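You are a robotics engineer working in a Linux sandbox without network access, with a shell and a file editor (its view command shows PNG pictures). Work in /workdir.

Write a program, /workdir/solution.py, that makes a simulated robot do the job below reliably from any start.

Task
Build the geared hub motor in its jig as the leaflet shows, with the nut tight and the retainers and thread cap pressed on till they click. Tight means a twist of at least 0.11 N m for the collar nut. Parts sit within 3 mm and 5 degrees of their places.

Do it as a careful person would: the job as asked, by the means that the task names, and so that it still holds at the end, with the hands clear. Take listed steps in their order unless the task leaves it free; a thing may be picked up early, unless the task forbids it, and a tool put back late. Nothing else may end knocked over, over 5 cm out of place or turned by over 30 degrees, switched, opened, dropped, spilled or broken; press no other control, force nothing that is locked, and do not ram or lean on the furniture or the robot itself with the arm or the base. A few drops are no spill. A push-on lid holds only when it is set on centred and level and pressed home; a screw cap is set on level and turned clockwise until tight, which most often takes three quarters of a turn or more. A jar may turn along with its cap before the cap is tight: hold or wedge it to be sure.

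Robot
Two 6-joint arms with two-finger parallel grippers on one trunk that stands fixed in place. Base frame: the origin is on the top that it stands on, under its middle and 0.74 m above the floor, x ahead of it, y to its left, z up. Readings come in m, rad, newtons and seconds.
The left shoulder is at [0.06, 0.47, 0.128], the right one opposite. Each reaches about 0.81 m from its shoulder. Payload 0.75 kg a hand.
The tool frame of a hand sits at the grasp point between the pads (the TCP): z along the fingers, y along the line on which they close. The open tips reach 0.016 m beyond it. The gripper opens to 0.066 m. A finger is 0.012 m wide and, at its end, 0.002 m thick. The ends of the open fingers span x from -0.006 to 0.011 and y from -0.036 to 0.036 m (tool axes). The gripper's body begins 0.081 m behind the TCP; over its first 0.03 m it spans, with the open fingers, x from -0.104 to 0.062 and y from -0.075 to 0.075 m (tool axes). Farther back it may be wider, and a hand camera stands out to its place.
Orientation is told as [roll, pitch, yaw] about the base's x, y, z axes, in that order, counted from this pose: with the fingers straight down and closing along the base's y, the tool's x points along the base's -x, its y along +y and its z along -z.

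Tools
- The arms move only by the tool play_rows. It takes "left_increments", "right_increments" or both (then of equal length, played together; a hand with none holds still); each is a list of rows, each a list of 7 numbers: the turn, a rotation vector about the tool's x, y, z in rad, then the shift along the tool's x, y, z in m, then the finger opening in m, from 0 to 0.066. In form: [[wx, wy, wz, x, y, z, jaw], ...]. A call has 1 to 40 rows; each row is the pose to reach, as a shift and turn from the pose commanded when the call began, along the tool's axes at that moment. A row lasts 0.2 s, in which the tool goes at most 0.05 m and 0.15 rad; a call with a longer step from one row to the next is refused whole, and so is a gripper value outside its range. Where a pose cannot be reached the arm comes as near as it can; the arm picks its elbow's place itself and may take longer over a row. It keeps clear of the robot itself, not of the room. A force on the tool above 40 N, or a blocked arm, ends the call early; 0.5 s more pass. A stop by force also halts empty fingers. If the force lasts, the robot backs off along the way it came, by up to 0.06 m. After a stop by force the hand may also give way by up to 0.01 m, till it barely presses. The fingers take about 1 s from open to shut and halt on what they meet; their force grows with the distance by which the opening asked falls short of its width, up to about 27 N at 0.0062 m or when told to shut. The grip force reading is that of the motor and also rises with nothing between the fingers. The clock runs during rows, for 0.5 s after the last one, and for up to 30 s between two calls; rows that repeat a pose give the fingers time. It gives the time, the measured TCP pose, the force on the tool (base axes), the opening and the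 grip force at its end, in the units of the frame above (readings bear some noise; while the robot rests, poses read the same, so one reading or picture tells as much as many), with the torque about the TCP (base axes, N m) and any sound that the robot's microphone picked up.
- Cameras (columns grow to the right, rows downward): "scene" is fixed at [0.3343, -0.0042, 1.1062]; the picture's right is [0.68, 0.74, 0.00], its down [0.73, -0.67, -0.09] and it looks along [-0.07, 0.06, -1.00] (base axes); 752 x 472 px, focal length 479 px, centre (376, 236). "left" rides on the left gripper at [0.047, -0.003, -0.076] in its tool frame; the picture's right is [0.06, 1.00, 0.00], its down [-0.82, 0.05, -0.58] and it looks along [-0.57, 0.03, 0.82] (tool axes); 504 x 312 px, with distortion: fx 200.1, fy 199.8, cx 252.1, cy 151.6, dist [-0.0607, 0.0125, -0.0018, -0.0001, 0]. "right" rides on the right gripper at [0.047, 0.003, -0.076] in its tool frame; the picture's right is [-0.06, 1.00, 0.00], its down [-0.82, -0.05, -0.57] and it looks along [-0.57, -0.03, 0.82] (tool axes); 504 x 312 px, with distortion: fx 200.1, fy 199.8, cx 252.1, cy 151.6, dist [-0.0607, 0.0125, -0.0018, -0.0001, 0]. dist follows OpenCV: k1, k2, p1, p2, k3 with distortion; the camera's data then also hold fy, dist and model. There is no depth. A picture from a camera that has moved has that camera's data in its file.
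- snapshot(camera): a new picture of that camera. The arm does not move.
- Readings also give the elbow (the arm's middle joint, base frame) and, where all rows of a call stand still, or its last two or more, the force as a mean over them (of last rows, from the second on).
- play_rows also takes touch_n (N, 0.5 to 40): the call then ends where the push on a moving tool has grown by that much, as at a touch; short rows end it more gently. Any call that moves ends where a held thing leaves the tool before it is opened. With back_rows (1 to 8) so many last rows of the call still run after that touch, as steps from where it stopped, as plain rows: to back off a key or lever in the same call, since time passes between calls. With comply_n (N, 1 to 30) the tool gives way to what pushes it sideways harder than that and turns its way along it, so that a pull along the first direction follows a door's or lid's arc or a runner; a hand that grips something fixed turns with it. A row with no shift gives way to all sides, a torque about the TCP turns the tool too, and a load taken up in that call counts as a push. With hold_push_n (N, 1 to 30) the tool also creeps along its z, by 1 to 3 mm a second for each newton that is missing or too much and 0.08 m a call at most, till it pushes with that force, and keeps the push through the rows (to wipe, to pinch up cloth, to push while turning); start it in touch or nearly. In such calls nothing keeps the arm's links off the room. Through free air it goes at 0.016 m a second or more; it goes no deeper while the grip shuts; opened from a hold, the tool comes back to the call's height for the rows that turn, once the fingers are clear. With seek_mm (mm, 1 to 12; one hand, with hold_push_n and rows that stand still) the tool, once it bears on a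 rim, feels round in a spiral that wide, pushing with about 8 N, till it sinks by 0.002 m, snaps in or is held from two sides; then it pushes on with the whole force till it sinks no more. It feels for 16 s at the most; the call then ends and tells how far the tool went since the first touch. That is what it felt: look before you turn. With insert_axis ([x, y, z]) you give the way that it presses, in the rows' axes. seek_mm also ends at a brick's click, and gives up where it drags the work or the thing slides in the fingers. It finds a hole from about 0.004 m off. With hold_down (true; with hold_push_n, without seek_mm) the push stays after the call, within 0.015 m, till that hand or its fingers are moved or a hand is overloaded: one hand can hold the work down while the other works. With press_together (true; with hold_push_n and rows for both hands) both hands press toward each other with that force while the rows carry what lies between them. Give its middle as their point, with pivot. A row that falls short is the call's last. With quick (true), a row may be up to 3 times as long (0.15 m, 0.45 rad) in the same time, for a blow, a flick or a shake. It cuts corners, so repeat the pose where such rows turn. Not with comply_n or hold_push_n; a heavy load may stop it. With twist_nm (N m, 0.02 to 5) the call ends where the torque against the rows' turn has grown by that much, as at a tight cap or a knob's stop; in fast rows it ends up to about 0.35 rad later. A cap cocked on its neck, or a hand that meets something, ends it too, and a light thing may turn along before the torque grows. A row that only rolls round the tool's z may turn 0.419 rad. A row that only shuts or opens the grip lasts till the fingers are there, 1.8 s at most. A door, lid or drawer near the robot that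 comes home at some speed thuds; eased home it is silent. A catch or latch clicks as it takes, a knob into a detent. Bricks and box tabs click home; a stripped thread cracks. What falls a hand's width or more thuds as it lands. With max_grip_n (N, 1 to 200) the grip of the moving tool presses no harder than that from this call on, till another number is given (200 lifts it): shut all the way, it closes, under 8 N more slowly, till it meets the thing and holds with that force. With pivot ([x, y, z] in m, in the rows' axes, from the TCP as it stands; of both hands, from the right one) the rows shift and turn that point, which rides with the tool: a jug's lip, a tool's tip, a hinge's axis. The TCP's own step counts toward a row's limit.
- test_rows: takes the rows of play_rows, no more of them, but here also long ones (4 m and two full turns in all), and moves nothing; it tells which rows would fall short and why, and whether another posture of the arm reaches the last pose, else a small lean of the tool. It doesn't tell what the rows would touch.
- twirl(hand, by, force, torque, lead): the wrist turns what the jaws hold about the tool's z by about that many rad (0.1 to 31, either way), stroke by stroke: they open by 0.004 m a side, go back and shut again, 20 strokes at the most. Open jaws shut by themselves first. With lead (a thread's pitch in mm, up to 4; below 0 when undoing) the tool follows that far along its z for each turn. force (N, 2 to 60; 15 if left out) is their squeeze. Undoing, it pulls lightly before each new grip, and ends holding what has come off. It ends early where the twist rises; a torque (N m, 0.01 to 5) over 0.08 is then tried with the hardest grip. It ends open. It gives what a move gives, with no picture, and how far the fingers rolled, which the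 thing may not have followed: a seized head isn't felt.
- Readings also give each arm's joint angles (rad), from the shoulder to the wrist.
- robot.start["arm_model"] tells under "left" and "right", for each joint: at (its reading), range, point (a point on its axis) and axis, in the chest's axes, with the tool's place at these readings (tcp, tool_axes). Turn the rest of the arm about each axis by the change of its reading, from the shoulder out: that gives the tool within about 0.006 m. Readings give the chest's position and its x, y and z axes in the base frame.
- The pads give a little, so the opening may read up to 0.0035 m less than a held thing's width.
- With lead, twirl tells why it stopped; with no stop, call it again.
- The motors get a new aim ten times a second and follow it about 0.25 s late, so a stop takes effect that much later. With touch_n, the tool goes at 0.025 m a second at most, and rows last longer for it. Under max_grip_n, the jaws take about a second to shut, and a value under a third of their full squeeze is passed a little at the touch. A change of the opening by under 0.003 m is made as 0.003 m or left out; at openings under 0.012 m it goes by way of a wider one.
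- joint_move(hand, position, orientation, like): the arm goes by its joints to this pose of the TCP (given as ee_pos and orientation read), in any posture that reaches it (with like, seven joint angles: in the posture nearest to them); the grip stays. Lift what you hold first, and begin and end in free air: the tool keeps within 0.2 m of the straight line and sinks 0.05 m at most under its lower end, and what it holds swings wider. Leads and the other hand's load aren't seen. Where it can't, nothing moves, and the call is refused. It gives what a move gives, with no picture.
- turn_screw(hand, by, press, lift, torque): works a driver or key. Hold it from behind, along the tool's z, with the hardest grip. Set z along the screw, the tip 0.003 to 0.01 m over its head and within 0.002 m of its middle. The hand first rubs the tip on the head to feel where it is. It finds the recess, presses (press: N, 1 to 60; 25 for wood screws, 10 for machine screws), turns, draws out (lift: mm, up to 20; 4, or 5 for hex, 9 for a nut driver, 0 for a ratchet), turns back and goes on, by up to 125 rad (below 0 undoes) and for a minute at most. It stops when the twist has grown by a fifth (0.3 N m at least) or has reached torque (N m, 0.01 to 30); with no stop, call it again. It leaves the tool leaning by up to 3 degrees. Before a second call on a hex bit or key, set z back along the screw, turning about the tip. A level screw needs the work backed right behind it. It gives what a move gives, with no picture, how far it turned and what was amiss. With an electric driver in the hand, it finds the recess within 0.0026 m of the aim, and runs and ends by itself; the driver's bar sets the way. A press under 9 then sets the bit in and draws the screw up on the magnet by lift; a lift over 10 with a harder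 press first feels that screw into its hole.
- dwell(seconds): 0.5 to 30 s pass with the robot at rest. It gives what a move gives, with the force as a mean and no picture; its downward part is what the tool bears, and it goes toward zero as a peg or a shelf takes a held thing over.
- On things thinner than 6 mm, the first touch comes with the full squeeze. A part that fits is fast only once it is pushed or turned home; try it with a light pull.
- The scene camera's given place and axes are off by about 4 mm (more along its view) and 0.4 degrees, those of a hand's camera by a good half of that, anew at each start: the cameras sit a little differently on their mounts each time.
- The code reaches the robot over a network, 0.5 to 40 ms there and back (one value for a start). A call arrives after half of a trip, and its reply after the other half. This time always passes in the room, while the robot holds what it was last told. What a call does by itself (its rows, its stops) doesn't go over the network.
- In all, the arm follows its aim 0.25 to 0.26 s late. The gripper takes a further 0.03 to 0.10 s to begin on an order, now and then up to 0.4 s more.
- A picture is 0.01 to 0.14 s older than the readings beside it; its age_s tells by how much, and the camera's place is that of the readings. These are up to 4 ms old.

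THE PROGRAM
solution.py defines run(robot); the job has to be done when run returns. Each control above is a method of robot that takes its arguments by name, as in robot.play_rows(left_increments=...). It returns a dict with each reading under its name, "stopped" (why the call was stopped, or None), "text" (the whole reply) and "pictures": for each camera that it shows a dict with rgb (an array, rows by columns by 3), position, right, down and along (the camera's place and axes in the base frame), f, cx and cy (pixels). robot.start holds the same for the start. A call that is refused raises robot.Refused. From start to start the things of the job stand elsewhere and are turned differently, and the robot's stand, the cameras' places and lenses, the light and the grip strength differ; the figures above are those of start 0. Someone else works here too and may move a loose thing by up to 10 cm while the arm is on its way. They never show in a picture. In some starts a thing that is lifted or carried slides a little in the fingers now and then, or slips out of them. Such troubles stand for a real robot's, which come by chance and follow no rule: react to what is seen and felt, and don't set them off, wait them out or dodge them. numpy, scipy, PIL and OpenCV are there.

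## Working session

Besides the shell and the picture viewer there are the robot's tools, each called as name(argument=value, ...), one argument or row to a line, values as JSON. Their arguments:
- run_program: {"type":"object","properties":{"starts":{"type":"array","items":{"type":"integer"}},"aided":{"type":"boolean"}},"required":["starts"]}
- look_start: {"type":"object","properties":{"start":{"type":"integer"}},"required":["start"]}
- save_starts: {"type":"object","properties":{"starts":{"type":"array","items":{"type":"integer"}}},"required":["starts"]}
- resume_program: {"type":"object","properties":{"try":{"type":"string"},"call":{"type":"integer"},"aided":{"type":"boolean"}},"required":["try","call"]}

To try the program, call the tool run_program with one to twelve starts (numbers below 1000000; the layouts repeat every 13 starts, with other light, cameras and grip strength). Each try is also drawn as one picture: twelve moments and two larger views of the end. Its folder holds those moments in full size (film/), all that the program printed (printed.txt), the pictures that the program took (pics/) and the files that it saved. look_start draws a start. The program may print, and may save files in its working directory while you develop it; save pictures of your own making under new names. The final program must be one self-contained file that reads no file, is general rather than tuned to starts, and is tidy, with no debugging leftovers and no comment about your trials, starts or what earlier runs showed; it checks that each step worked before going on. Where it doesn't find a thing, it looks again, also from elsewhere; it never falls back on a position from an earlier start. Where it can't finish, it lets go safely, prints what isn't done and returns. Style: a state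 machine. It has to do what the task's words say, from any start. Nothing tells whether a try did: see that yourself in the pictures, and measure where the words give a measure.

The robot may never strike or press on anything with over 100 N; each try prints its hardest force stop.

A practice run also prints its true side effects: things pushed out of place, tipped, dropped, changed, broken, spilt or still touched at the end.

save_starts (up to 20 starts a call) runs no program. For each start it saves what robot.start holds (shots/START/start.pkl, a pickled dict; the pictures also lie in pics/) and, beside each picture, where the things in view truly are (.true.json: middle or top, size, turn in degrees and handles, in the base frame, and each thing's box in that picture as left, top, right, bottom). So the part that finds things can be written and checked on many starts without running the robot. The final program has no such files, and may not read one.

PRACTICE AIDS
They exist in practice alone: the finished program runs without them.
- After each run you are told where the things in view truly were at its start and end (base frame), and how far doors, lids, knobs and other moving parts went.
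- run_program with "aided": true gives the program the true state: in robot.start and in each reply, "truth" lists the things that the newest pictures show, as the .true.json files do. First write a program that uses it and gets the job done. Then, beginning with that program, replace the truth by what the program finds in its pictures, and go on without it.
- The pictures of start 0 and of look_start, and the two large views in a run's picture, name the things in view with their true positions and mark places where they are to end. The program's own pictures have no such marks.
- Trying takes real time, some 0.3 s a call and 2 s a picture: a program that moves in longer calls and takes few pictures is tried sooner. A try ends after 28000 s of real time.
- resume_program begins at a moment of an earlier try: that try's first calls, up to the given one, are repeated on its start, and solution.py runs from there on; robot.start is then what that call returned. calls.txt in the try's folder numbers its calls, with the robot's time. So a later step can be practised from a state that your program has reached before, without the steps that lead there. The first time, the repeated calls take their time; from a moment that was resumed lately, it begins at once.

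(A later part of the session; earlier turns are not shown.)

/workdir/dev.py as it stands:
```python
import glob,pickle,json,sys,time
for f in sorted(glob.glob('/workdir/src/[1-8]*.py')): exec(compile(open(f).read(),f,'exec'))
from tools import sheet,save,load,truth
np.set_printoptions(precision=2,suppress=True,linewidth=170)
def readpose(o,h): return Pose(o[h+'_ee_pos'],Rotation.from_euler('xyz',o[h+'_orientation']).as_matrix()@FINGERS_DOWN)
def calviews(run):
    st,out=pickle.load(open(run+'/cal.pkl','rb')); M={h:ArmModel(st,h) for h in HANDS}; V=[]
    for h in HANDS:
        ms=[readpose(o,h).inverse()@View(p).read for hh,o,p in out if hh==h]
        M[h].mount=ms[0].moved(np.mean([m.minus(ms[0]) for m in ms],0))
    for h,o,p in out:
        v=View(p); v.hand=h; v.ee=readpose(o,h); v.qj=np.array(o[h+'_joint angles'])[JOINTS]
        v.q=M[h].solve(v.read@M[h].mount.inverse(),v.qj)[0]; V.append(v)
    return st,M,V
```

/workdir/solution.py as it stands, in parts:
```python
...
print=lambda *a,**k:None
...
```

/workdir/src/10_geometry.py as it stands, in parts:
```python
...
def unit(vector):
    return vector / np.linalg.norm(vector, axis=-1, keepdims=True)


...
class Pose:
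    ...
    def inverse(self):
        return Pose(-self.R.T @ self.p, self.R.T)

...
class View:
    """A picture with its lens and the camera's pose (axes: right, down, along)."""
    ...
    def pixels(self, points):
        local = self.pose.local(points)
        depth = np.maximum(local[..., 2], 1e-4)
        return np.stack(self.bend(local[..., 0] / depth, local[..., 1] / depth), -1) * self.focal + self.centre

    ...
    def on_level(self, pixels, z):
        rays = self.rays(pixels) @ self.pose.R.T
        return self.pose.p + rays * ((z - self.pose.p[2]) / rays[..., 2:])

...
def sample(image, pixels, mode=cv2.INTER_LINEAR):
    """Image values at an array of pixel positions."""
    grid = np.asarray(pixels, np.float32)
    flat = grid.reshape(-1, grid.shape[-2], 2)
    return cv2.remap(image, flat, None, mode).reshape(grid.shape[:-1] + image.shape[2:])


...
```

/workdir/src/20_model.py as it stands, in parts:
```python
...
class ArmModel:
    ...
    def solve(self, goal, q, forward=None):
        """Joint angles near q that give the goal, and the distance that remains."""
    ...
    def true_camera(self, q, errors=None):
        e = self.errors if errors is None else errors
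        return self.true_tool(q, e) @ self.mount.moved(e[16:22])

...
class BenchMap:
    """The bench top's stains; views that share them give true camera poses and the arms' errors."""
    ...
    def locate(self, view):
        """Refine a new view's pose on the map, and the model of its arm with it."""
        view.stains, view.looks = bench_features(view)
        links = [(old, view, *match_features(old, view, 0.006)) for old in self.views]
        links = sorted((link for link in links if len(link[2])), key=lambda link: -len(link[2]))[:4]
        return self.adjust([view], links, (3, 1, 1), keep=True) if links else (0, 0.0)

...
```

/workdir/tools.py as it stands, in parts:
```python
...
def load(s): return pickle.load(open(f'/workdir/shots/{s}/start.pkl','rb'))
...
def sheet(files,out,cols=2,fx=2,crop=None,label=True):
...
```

View /workdir/v/a.png

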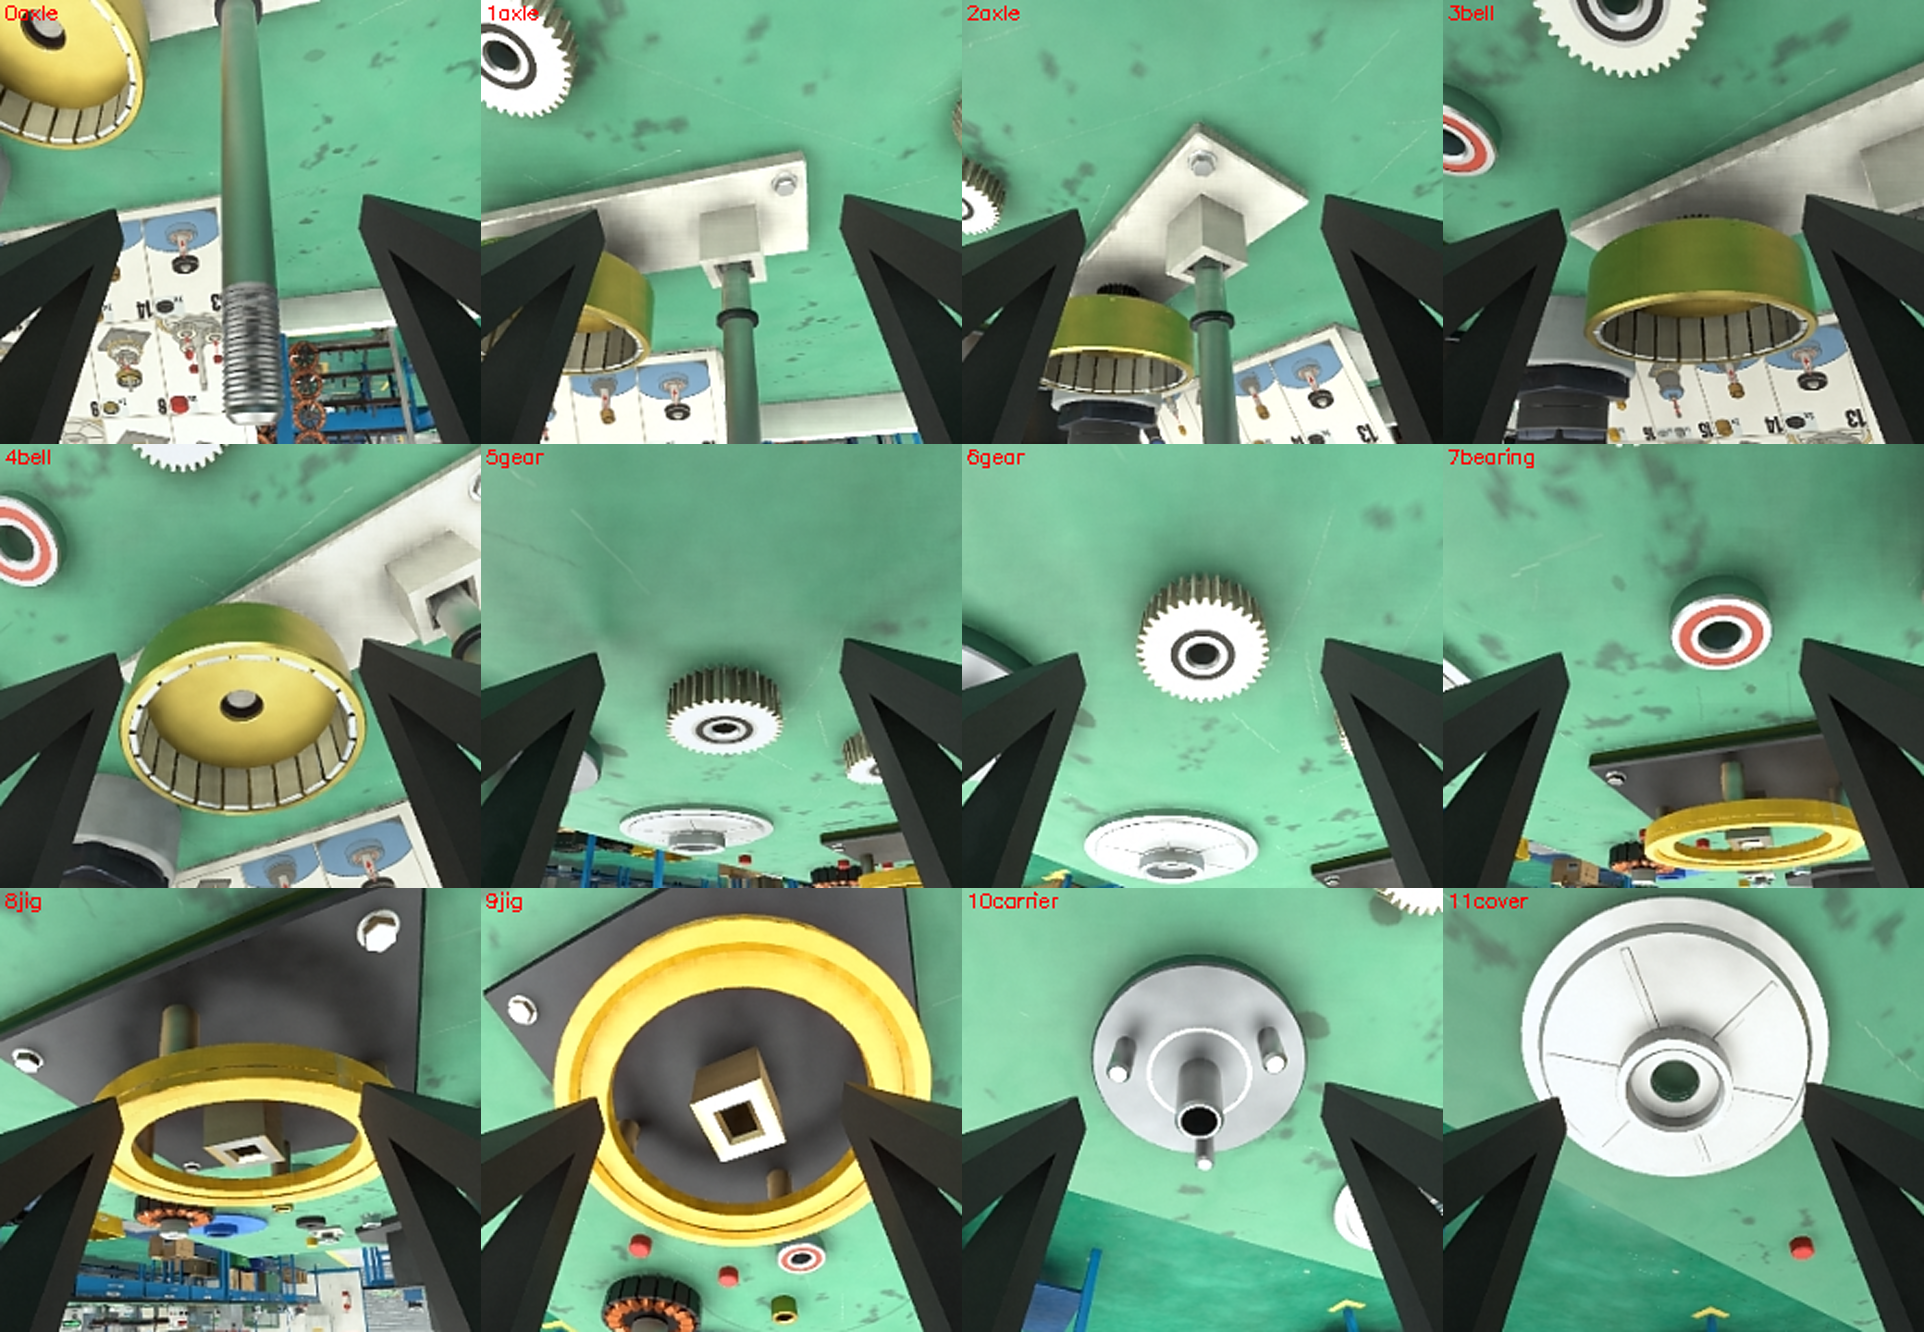

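View /workdir/v/b.png

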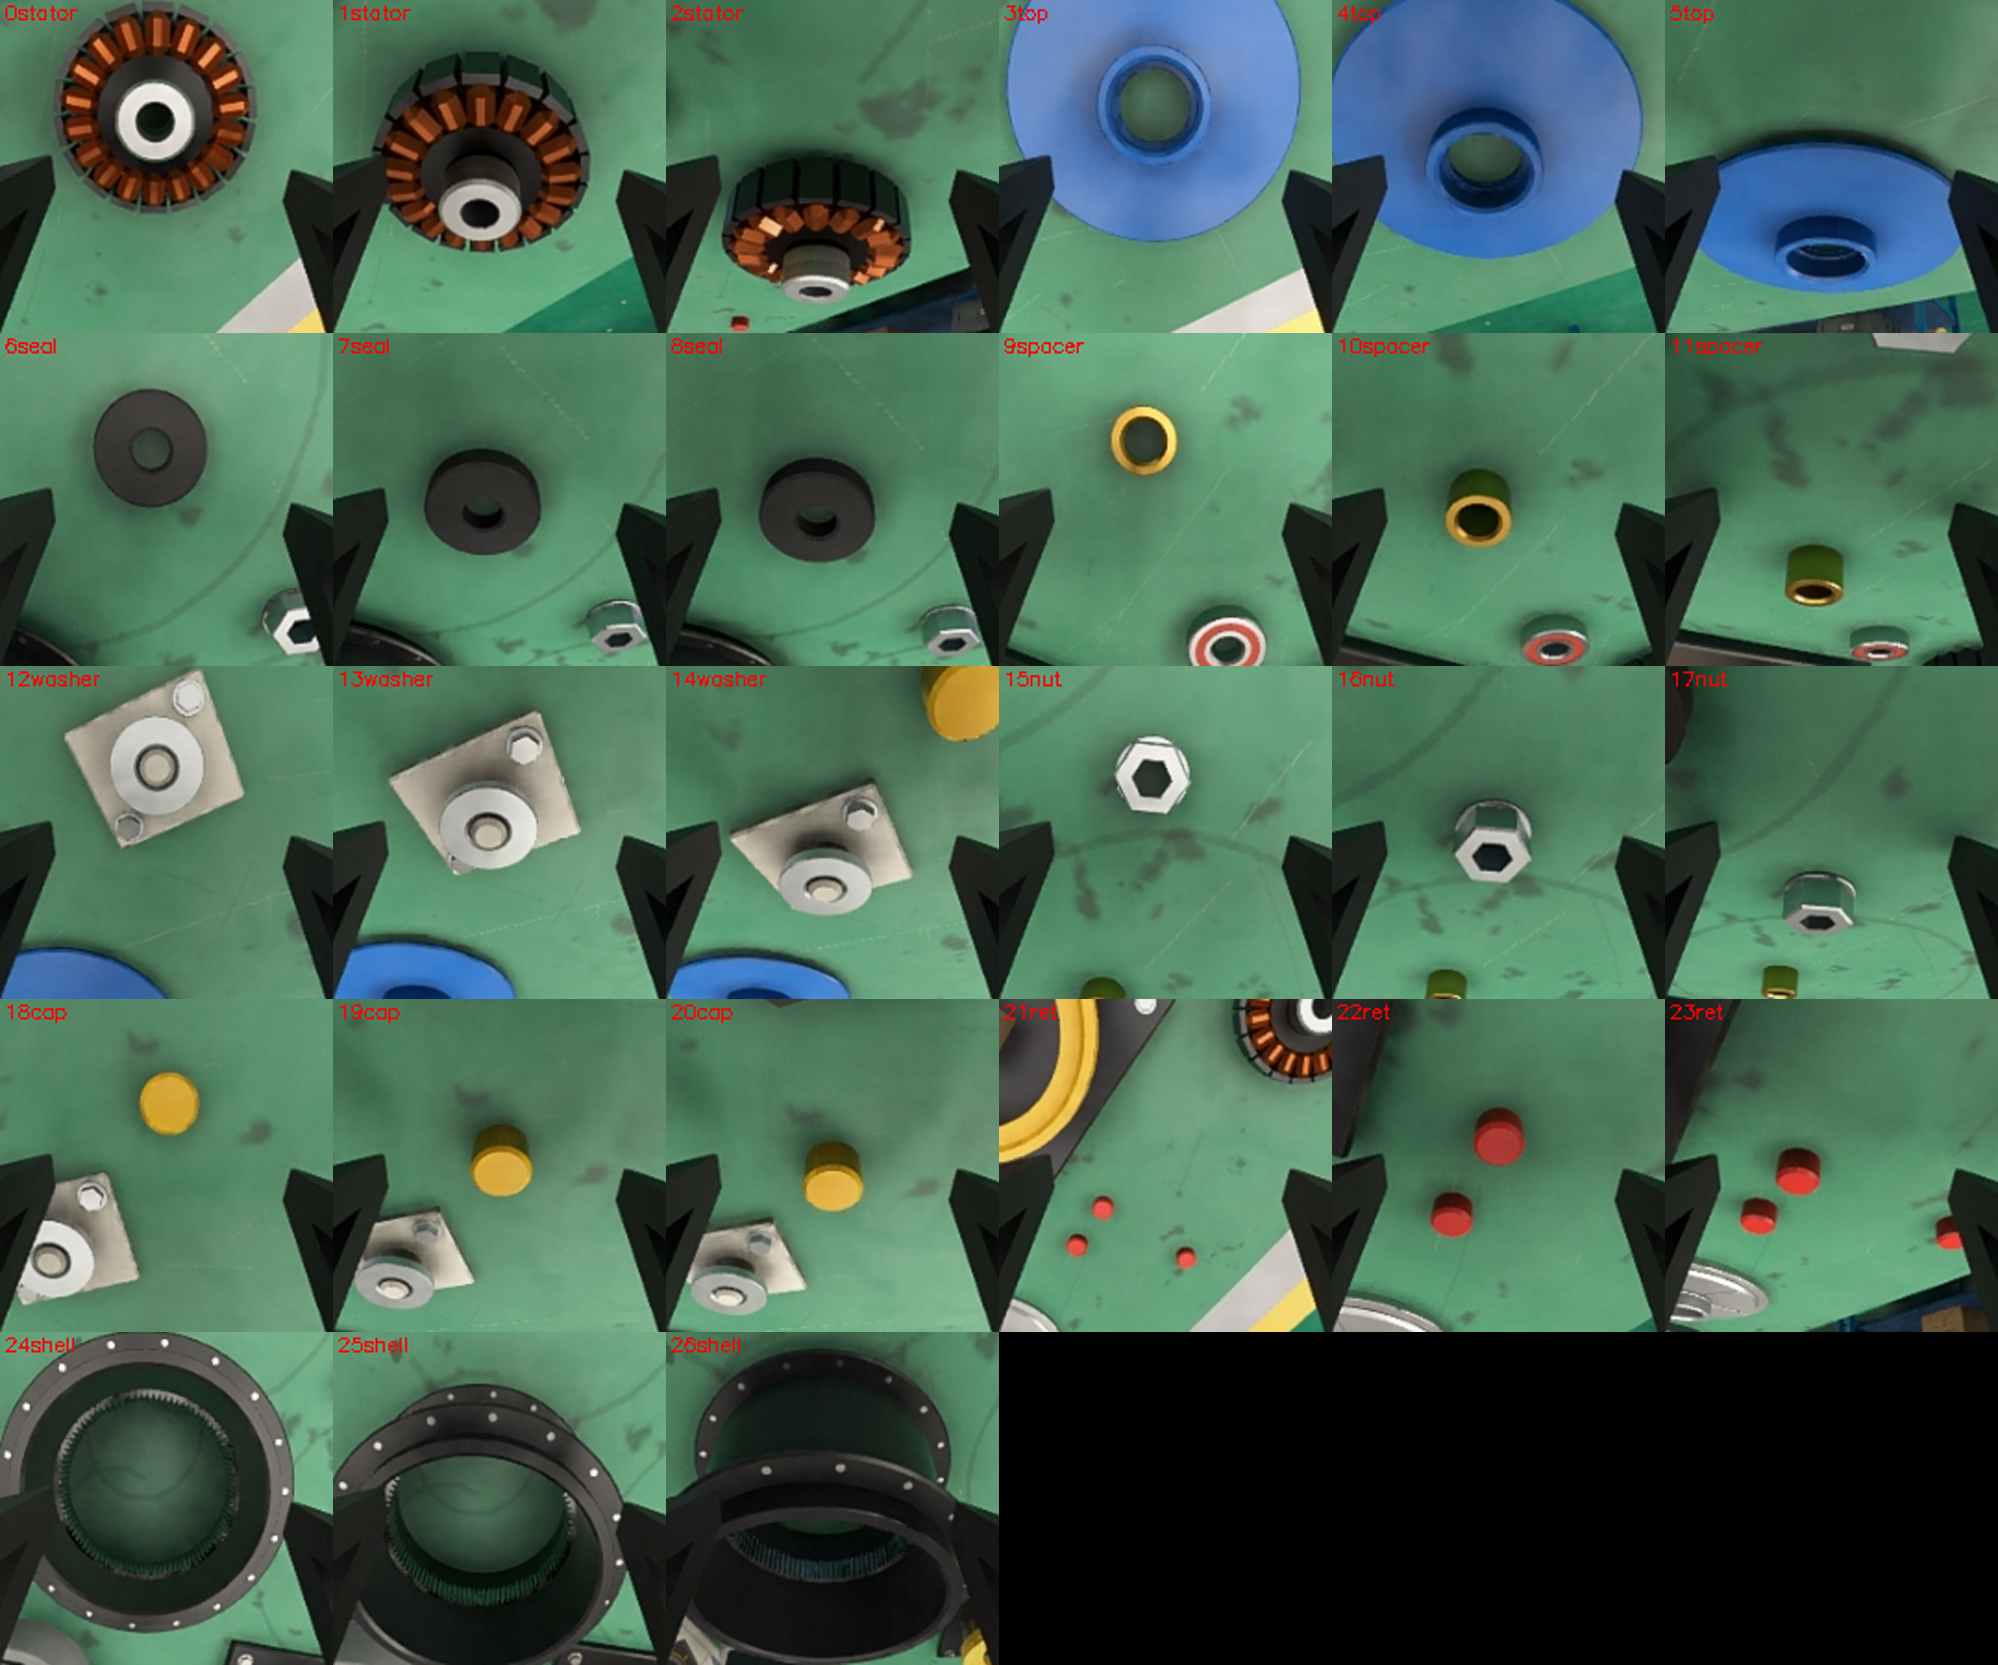

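```bash
cd /workdir; cat > prof.py <<'E'
from dev import *
import copy
def mk(p,h,M,B,qj=None):
    v=View(p); v.hand=h; m=M[h]; T=v.read@m.mount.inverse()
    if qj is None:
        j1=abs(np.arctan2(T.p[1]-m.points[0][1],T.p[0]-.06)); best=None
        for j7 in (-2,0,2):
            q,e=m.solve(T,[j1,0,1.7,0,1.4,j7])
            if e<1e-4 and (abs(q)<3.07).all() and q[4]>0: best=q
        qj=best
    v.q=m.solve(T,qj)[0]; v.pose=m.true_camera(v.q); v.n=B.locate(v); return v
if __name__=='__main__':
    A={}
    for s in (0,4):
        M,B,V=pickle.load(open(f'v/cal{s}.pkl','rb'))
        for h,n,r,p in pickle.load(open(f'runs/008_start{s}/parts.pkl','rb')):
            v=mk(p,h,M,B,np.array(r[h+'_joint angles'])[JOINTS]); v.width=r[h+'_gripper_width']; A.setdefault(n,[]).append(v)
        if s==0:
            for f,n in zip(sorted(glob.glob('runs/005_start0/pics/*.png'))[3:],'jig jig cover cover carrier carrier gear bearing bell axle0 axle0 axle0'.split()):
                p=json.load(open(f[:-3]+'json')); p['rgb']=cv2.imread(f)[...,::-1]; A.setdefault(n,[]).append(mk(p,'right',M,B))
    print({k:[v.n[0] for v in a] for k,a in A.items()})
    pickle.dump(A,open('v/partviews.pkl','wb'))
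E
python3 prof.py
cat > prof2.py <<'E'
from dev import *
A=pickle.load(open('v/partviews.pkl','rb'))
ang=np.linspace(0,2*np.pi,90,endpoint=False)
def grad(v):
    if not hasattr(v,'g'):
        im=np.sqrt(v.rgb.astype(np.float32)); v.g=(cv2.Sobel(im,-1,1,0,ksize=1),cv2.Sobel(im,-1,0,1,ksize=1))
    return v.g
def resp(v,c,r,z):
    r=np.asarray(r)[...,None]; z=np.asarray(z)[...,None]
    P=np.stack(np.broadcast_arrays(c[0]+r*np.cos(ang),c[1]+r*np.sin(ang),z),-1); u=v.pixels(P)
    t=np.roll(u,-1,-2)-np.roll(u,1,-2); t=unit(t+1e-9); gx,gy=grad(v)
    u2=u.reshape(-1,len(ang),2); e=np.concatenate([np.stack([sample(gx,u2[i:i+30000]),sample(gy,u2[i:i+30000])]) for i in range(0,len(u2),30000)],1).reshape((2,)+u.shape[:-1]+(3,))
    d=e[0]*t[...,1:]-e[1]*t[...,:1]
    d=sum(np.roll(d,k,-2) for k in range(-3,4))/7
    return np.sqrt(np.linalg.norm(d,axis=-1)).mean(-1)
from scipy.optimize import minimize
PARTS=dict(cover=((.31,-.119),60,22,(57,3)),jig=((.175,.04),66,52,(62,44)),carrier=((.295,-.278),45,42,(42,8)),bell=((.065,-.15),48,64,(45,59)),gear=((.198,-.254),20,15,(8,12)),bearing=((.157,-.111),19,13,(13.5,10)),
 stator=((.352,.104),40,42,(12,38)),top=((.351,.282),60,20,(57,4)),seal=((.105,.3),21,12,(18,9)),spacer=((.204,.165),13,17,(10,14)),washer=((.25,.375),18,23,(15,18)),cap=((.205,.4205),13,18,(9,13)),ret=((.332,-.094),10,12,(7,9)),shell=((.062,.16),70,95,(67,82)))
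if __name__=='__main__':
  ims=[];C={}
  for n,(c,R,Z,(r0,z0)) in PARTS.items():
    V=A[n]; best=None
    if n=='cap': c=V[0].on_level(np.array([254.,76.]),.013)[:2]
    for k in range(40):
        x0=np.r_[np.array(c)*1e3,r0,z0]+np.random.default_rng(k).normal(size=4)*[1,1,1,2]*(k>0)
        f=minimize(lambda x:-np.mean([resp(v,x[:2]/1e3,x[2]/1e3,x[3]/1e3) for v in V]),x0,method='Nelder-Mead',options=dict(initial_simplex=x0+np.r_[np.zeros((1,4)),np.eye(4)*.7],xatol=.02,fatol=1e-4))
        if best is None or f.fun<best.fun: best=f
    c=C[n]=best.x[:2]/1e3
    rr,zz=np.meshgrid(np.arange(1,R,.2),np.arange(-2,Z,.2))
    S=[resp(v,c,rr/1e3,zz/1e3) for v in V]; H=np.prod(S,0)**(1/len(S))
    pk=np.argwhere((H==cv2.dilate(H,np.ones((7,5))))); pk=sorted(pk,key=lambda k:-H[tuple(k)])[:11]
    print(n,best.x,' '.join(f'({rr[tuple(k)]:.1f},{zz[tuple(k)]:.1f})' for k in pk))
  pickle.dump(C,open('v/centres.pkl','wb'))
E
python3 prof2.py
```

```text
{'axle': [9, 77, 81], 'bell': [89, 80, 131], 'gear': [0, 101, 72], 'bearing': [133, 215], 'jig': [18, 9, 135, 10], 'carrier': [105, 111, 9], 'cover': [84, 120, 101], 'finger': [106, 102, 107, 114, 114, 93, 200, 213, 210, 211, 246, 242], 'axle0': [173, 200, 190], 'stator': [67, 55, 30], 'top': [85, 91, 9], 'seal': [164, 43, 31], 'spacer': [95, 68, 96], 'washer': [88, 59, 0], 'nut': [187, 131, 0], 'cap': [14, 0, 0], 'ret': [100, 24, 0], 'shell': [239, 213, 111]}
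cover [ 307.79 -119.48   56.9     4.86] (9.0,9.8) (57.0,4.8) (17.6,18.0) (16.0,16.6) (17.4,15.8) (48.6,7.8) (50.8,5.4) (16.2,10.0) (9.2,3.8) (9.0,14.4) (49.4,9.6)
jig [168.49  33.73  59.44  43.07] (1.0,36.2) (3.0,37.8) (5.8,39.4) (8.8,37.4) (1.8,50.8) (3.0,49.6) (3.6,41.0) (5.6,41.0) (6.2,43.6) (8.2,42.0) (1.4,43.8)
carrier [ 293.37 -278.26   40.89    9.96] (6.0,37.8) (7.4,36.6) (7.2,39.0) (40.8,10.0) (4.0,34.6) (3.4,40.8) (8.8,10.8) (8.2,34.0) (8.2,33.0) (18.8,10.2) (20.6,10.4)
bell [  63.1  -151.18   43.93   58.72] (38.8,57.4) (44.0,58.6) (40.6,58.0) (44.4,57.2) (8.8,34.6) (41.4,59.2) (45.2,58.0) (40.2,59.6) (42.4,56.2) (5.6,39.6) (41.2,55.8)
gear [ 196.92 -253.96    9.36   11.65] (9.4,11.6) (7.2,11.6) (4.0,10.6) (5.0,11.8) (6.4,8.8) (7.0,9.4) (4.8,14.4) (2.0,-0.0) (19.0,11.6) (17.4,11.8) (8.6,4.8)
bearing [ 155.09 -111.38   12.88   10.07] (6.2,8.8) (7.0,10.0) (12.8,10.0) (9.2,10.0) (15.2,10.0) (8.8,5.6) (14.2,6.2) (11.8,3.2) (8.0,3.8) (15.2,4.4) (10.2,6.8)
stator [347.24 104.4    9.69  35.2 ] (9.8,35.2) (2.6,37.0) (2.0,38.2) (2.6,34.6) (9.4,32.0) (1.0,30.4) (11.8,3.6) (12.4,2.2) (3.2,15.2) (17.0,25.0) (4.8,11.4)
top [342.53 280.69  55.69   6.02] (16.0,14.8) (17.4,16.4) (17.4,13.4) (13.8,1.2) (55.6,6.0) (18.8,2.2) (18.4,4.4) (20.0,14.4) (19.4,4.4) (21.0,6.8) (13.0,8.4)
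seal [ 97.62 299.63  17.95   7.91] (18.0,7.8) (5.8,8.0) (18.6,2.6) (5.8,1.6) (7.0,9.2) (2.8,11.8) (7.4,-0.6) (1.4,7.2) (1.0,8.0) (1.2,9.4) (18.8,-2.0)
spacer [195.63 165.71   6.2   13.53] (6.2,13.6) (9.6,14.8) (9.2,13.4) (6.4,8.4) (9.2,0.2) (6.6,-2.0) (9.8,6.8) (9.2,6.8) (2.6,16.8) (2.0,7.8) (6.6,2.0)
washer [248.37 373.61  10.73  17.12] (1.0,-0.6) (1.2,0.8) (1.0,19.0) (1.0,8.8) (1.0,8.0) (1.6,9.2) (2.4,6.0) (5.6,12.6) (3.2,2.4) (3.2,-2.0) (3.4,5.2)
cap [204.28 426.12   9.03  12.11] (9.0,12.0) (8.2,13.8) (9.2,1.4) (12.2,7.4) (1.0,-0.2) (1.0,2.2) (2.0,1.0) (2.8,4.2) (5.4,6.4) (5.0,17.2) (4.6,4.8)
ret [323.72 -86.13   0.     8.78] (1.0,9.2) (1.0,2.0) (9.8,11.8) (3.8,-1.8) (5.4,-1.6) (7.6,0.2)
shell [ 53.64 160.68  65.32  82.71] (51.8,89.2) (52.0,91.6) (51.2,93.4) (50.8,90.0) (65.4,82.6) (66.2,81.2) (66.6,79.6) (46.4,45.8) (50.2,42.4) (57.2,91.0) (63.8,83.8)
```

```bash
cd /workdir; cat > prof3.py <<'E'
from prof2 import *
C=pickle.load(open('v/centres.pkl','rb'))
C['stator']=np.array([.3437,.1042]); C['washer']=np.array([.242,.375]); C['ret']=np.array([.3237,-.094])
def refine(n,circ):
    V=A[n]; x0=C[n]*1e3
    f=minimize(lambda x:-np.mean([resp(v,x/1e3,np.array(circ)[:,0]/1e3,np.array(circ)[:,1]/1e3).mean() for v in V]),x0,method='Nelder-Mead',options=dict(initial_simplex=x0+np.r_[np.zeros((1,2)),np.eye(2)*.7]))
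    C[n]=f.x/1e3; print(n,f.x)
refine('stator',[(12,38),(6.2,37.5)]); refine('washer',[(15,18),(7,18)]); refine('ret',[(7,8.5)]); refine('jig',[(62,43),(45,39)])
pickle.dump(C,open('v/centres2.pkl','wb'))
def heat(n,r0,r1,z0,z1,k=9):
    rr,zz=np.meshgrid(np.arange(r0,r1,1/k),np.arange(z1,z0,-1/k))
    S=[resp(v,C[n],rr/1e3,zz/1e3) for v in A[n]]; H=np.mean(S,0); H=(H-H.min())/(H.max()-H.min())
    im=cv2.applyColorMap((H**1.5*255).astype(np.uint8),cv2.COLORMAP_INFERNO)
    for r in range(r0,r1):
        if r%2==0: cv2.line(im,((r-r0)*k,0),((r-r0)*k,5),(255,255,255))
        if r%4==0: cv2.putText(im,str(r),((r-r0)*k-6,16),0,.35,(255,255,255))
    for z in range(z0,z1):
        if z%2==0: cv2.line(im,(0,(z1-z)*k),(5,(z1-z)*k),(255,255,255))
        if z%4==0: cv2.putText(im,str(z),(7,(z1-z)*k+4),0,.35,(255,255,255))
    cv2.putText(im,n,(40,im.shape[0]-8),0,.5,(0,255,0))
    pk=np.argwhere((H==cv2.dilate(H,np.ones((9,7))))); pk=sorted(pk,key=lambda k:-H[tuple(k)])[:9]
    print(n,' '.join(f'({rr[tuple(k)]:.1f},{zz[tuple(k)]:.1f})' for k in pk))
    return im
if __name__=='__main__':
  ims=[heat(*a,k=10) for a in [('jig',38,66,24,50),('cover',34,62,-2,24),('cover',2,30,-2,24),('carrier',2,30,18,44),('top',2,30,-2,24),('top',34,62,-2,24),('stator',2,30,18,44),('bell',24,52,38,64),('bell',2,30,18,44),('shell',42,70,70,96),('shell',42,70,20,46),('shell',42,70,-2,24),('washer',2,30,0,26),('ret',1,29,-2,24)]]
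  sheet(ims,'v/a.png',5,1.3)
E
python3 prof3.py
```

```text
stator [343.48 103.  ]
washer [242.83 374.22]
ret [322.25 -93.42]
jig [169.51  37.01]
jig (45.4,40.3) (49.4,40.2) (62.6,38.2) (51.2,38.7) (50.6,31.7) (49.6,32.8) (63.7,37.5) (62.4,40.4) (57.0,42.0)
cover (56.9,4.9) (48.6,7.9) (50.8,5.5) (49.4,9.6) (50.0,4.0) (49.5,5.2) (47.6,13.0) (47.3,13.8) (52.4,-1.7)
cover (9.0,9.9) (17.7,18.0) (16.1,16.6) (17.7,15.5) (9.0,6.0) (9.2,3.8) (16.3,9.8) (8.8,14.3) (8.9,1.7)
carrier (6.1,37.8) (7.4,36.6) (7.2,38.9) (4.0,34.6) (8.6,36.7) (3.7,40.5) (4.4,40.4) (8.1,33.1) (8.3,19.8)
top (15.8,14.9) (17.4,16.4) (17.5,13.3) (13.7,1.2) (18.4,4.5) (18.8,2.2) (20.0,14.3) (21.0,6.7) (13.0,8.4)
top (55.7,6.0) (56.8,5.2) (50.8,19.9) (52.9,13.5) (49.8,22.7) (49.7,23.2) (52.6,17.6) (52.0,9.2) (55.2,18.5)
stator (6.0,37.3) (13.0,36.3) (12.0,37.8) (6.4,33.0) (11.7,43.7) (13.6,25.0) (21.0,21.7) (23.1,23.5) (6.0,43.2)
bell (38.7,57.5) (43.9,58.7) (40.7,58.0) (44.4,57.2) (41.4,59.2) (45.1,58.0) (40.2,59.6) (42.3,56.2) (41.3,55.8)
bell (8.8,34.5) (6.2,28.4) (5.7,39.7) (8.6,39.5) (6.1,35.4) (8.5,40.9) (8.4,43.2) (9.3,24.6) (3.5,39.1)
shell (52.1,91.4) (51.9,89.1) (51.3,93.3) (50.7,89.9) (65.3,82.7) (66.2,81.1) (66.6,79.7) (57.1,91.0) (63.8,83.8)
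shell (46.4,45.8) (50.3,42.3) (48.7,26.2) (48.3,27.1) (49.3,25.5) (51.5,37.8) (54.1,22.3) (50.4,38.6) (51.6,33.9)
shell (50.7,2.9) (54.4,-1.9) (51.9,0.8) (54.1,22.3) (50.1,24.0) (55.0,18.0) (56.4,13.4) (66.7,12.0) (57.5,-1.9)
washer (6.9,18.0) (5.4,18.3) (6.5,19.3) (5.6,16.2) (14.6,17.9) (4.0,20.1) (3.9,15.1) (5.1,21.0) (7.6,6.1)
ret (6.9,8.5) (6.7,1.2) (1.0,-1.9) (2.9,3.4) (1.0,0.1) (1.0,0.9) (1.0,4.5) (2.4,13.0) (2.1,5.2)
```

View /workdir/v/a.png

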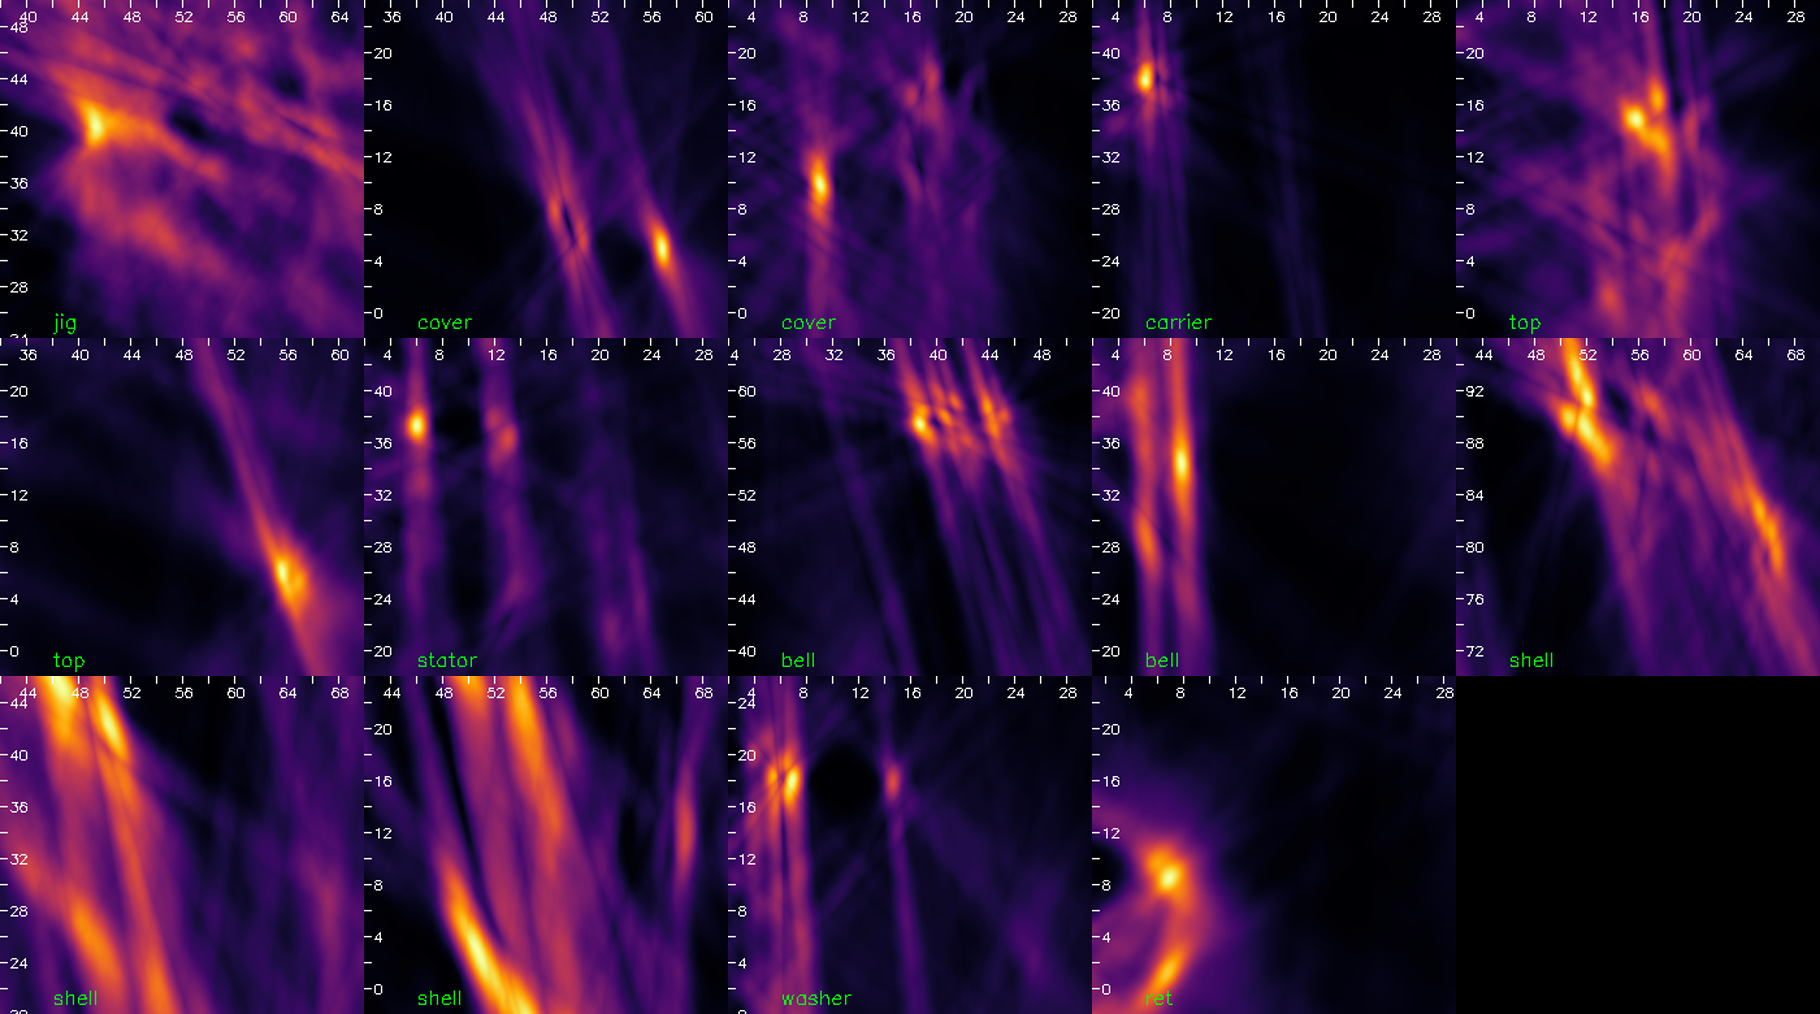

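```bash
cd /workdir
python3 -c "
from dev import *
A=pickle.load(open('v/partviews.pkl','rb'))
F=A['finger']
ims=[(255*(v.rgb[85:215,150:350,::-1]/255.)**.55).astype(np.uint8) for v in (F[0],F[2],F[4],F[5],F[6],F[11])]
sheet(ims,'v/a.png',3,3.2)"
```

```text
(no output)
```

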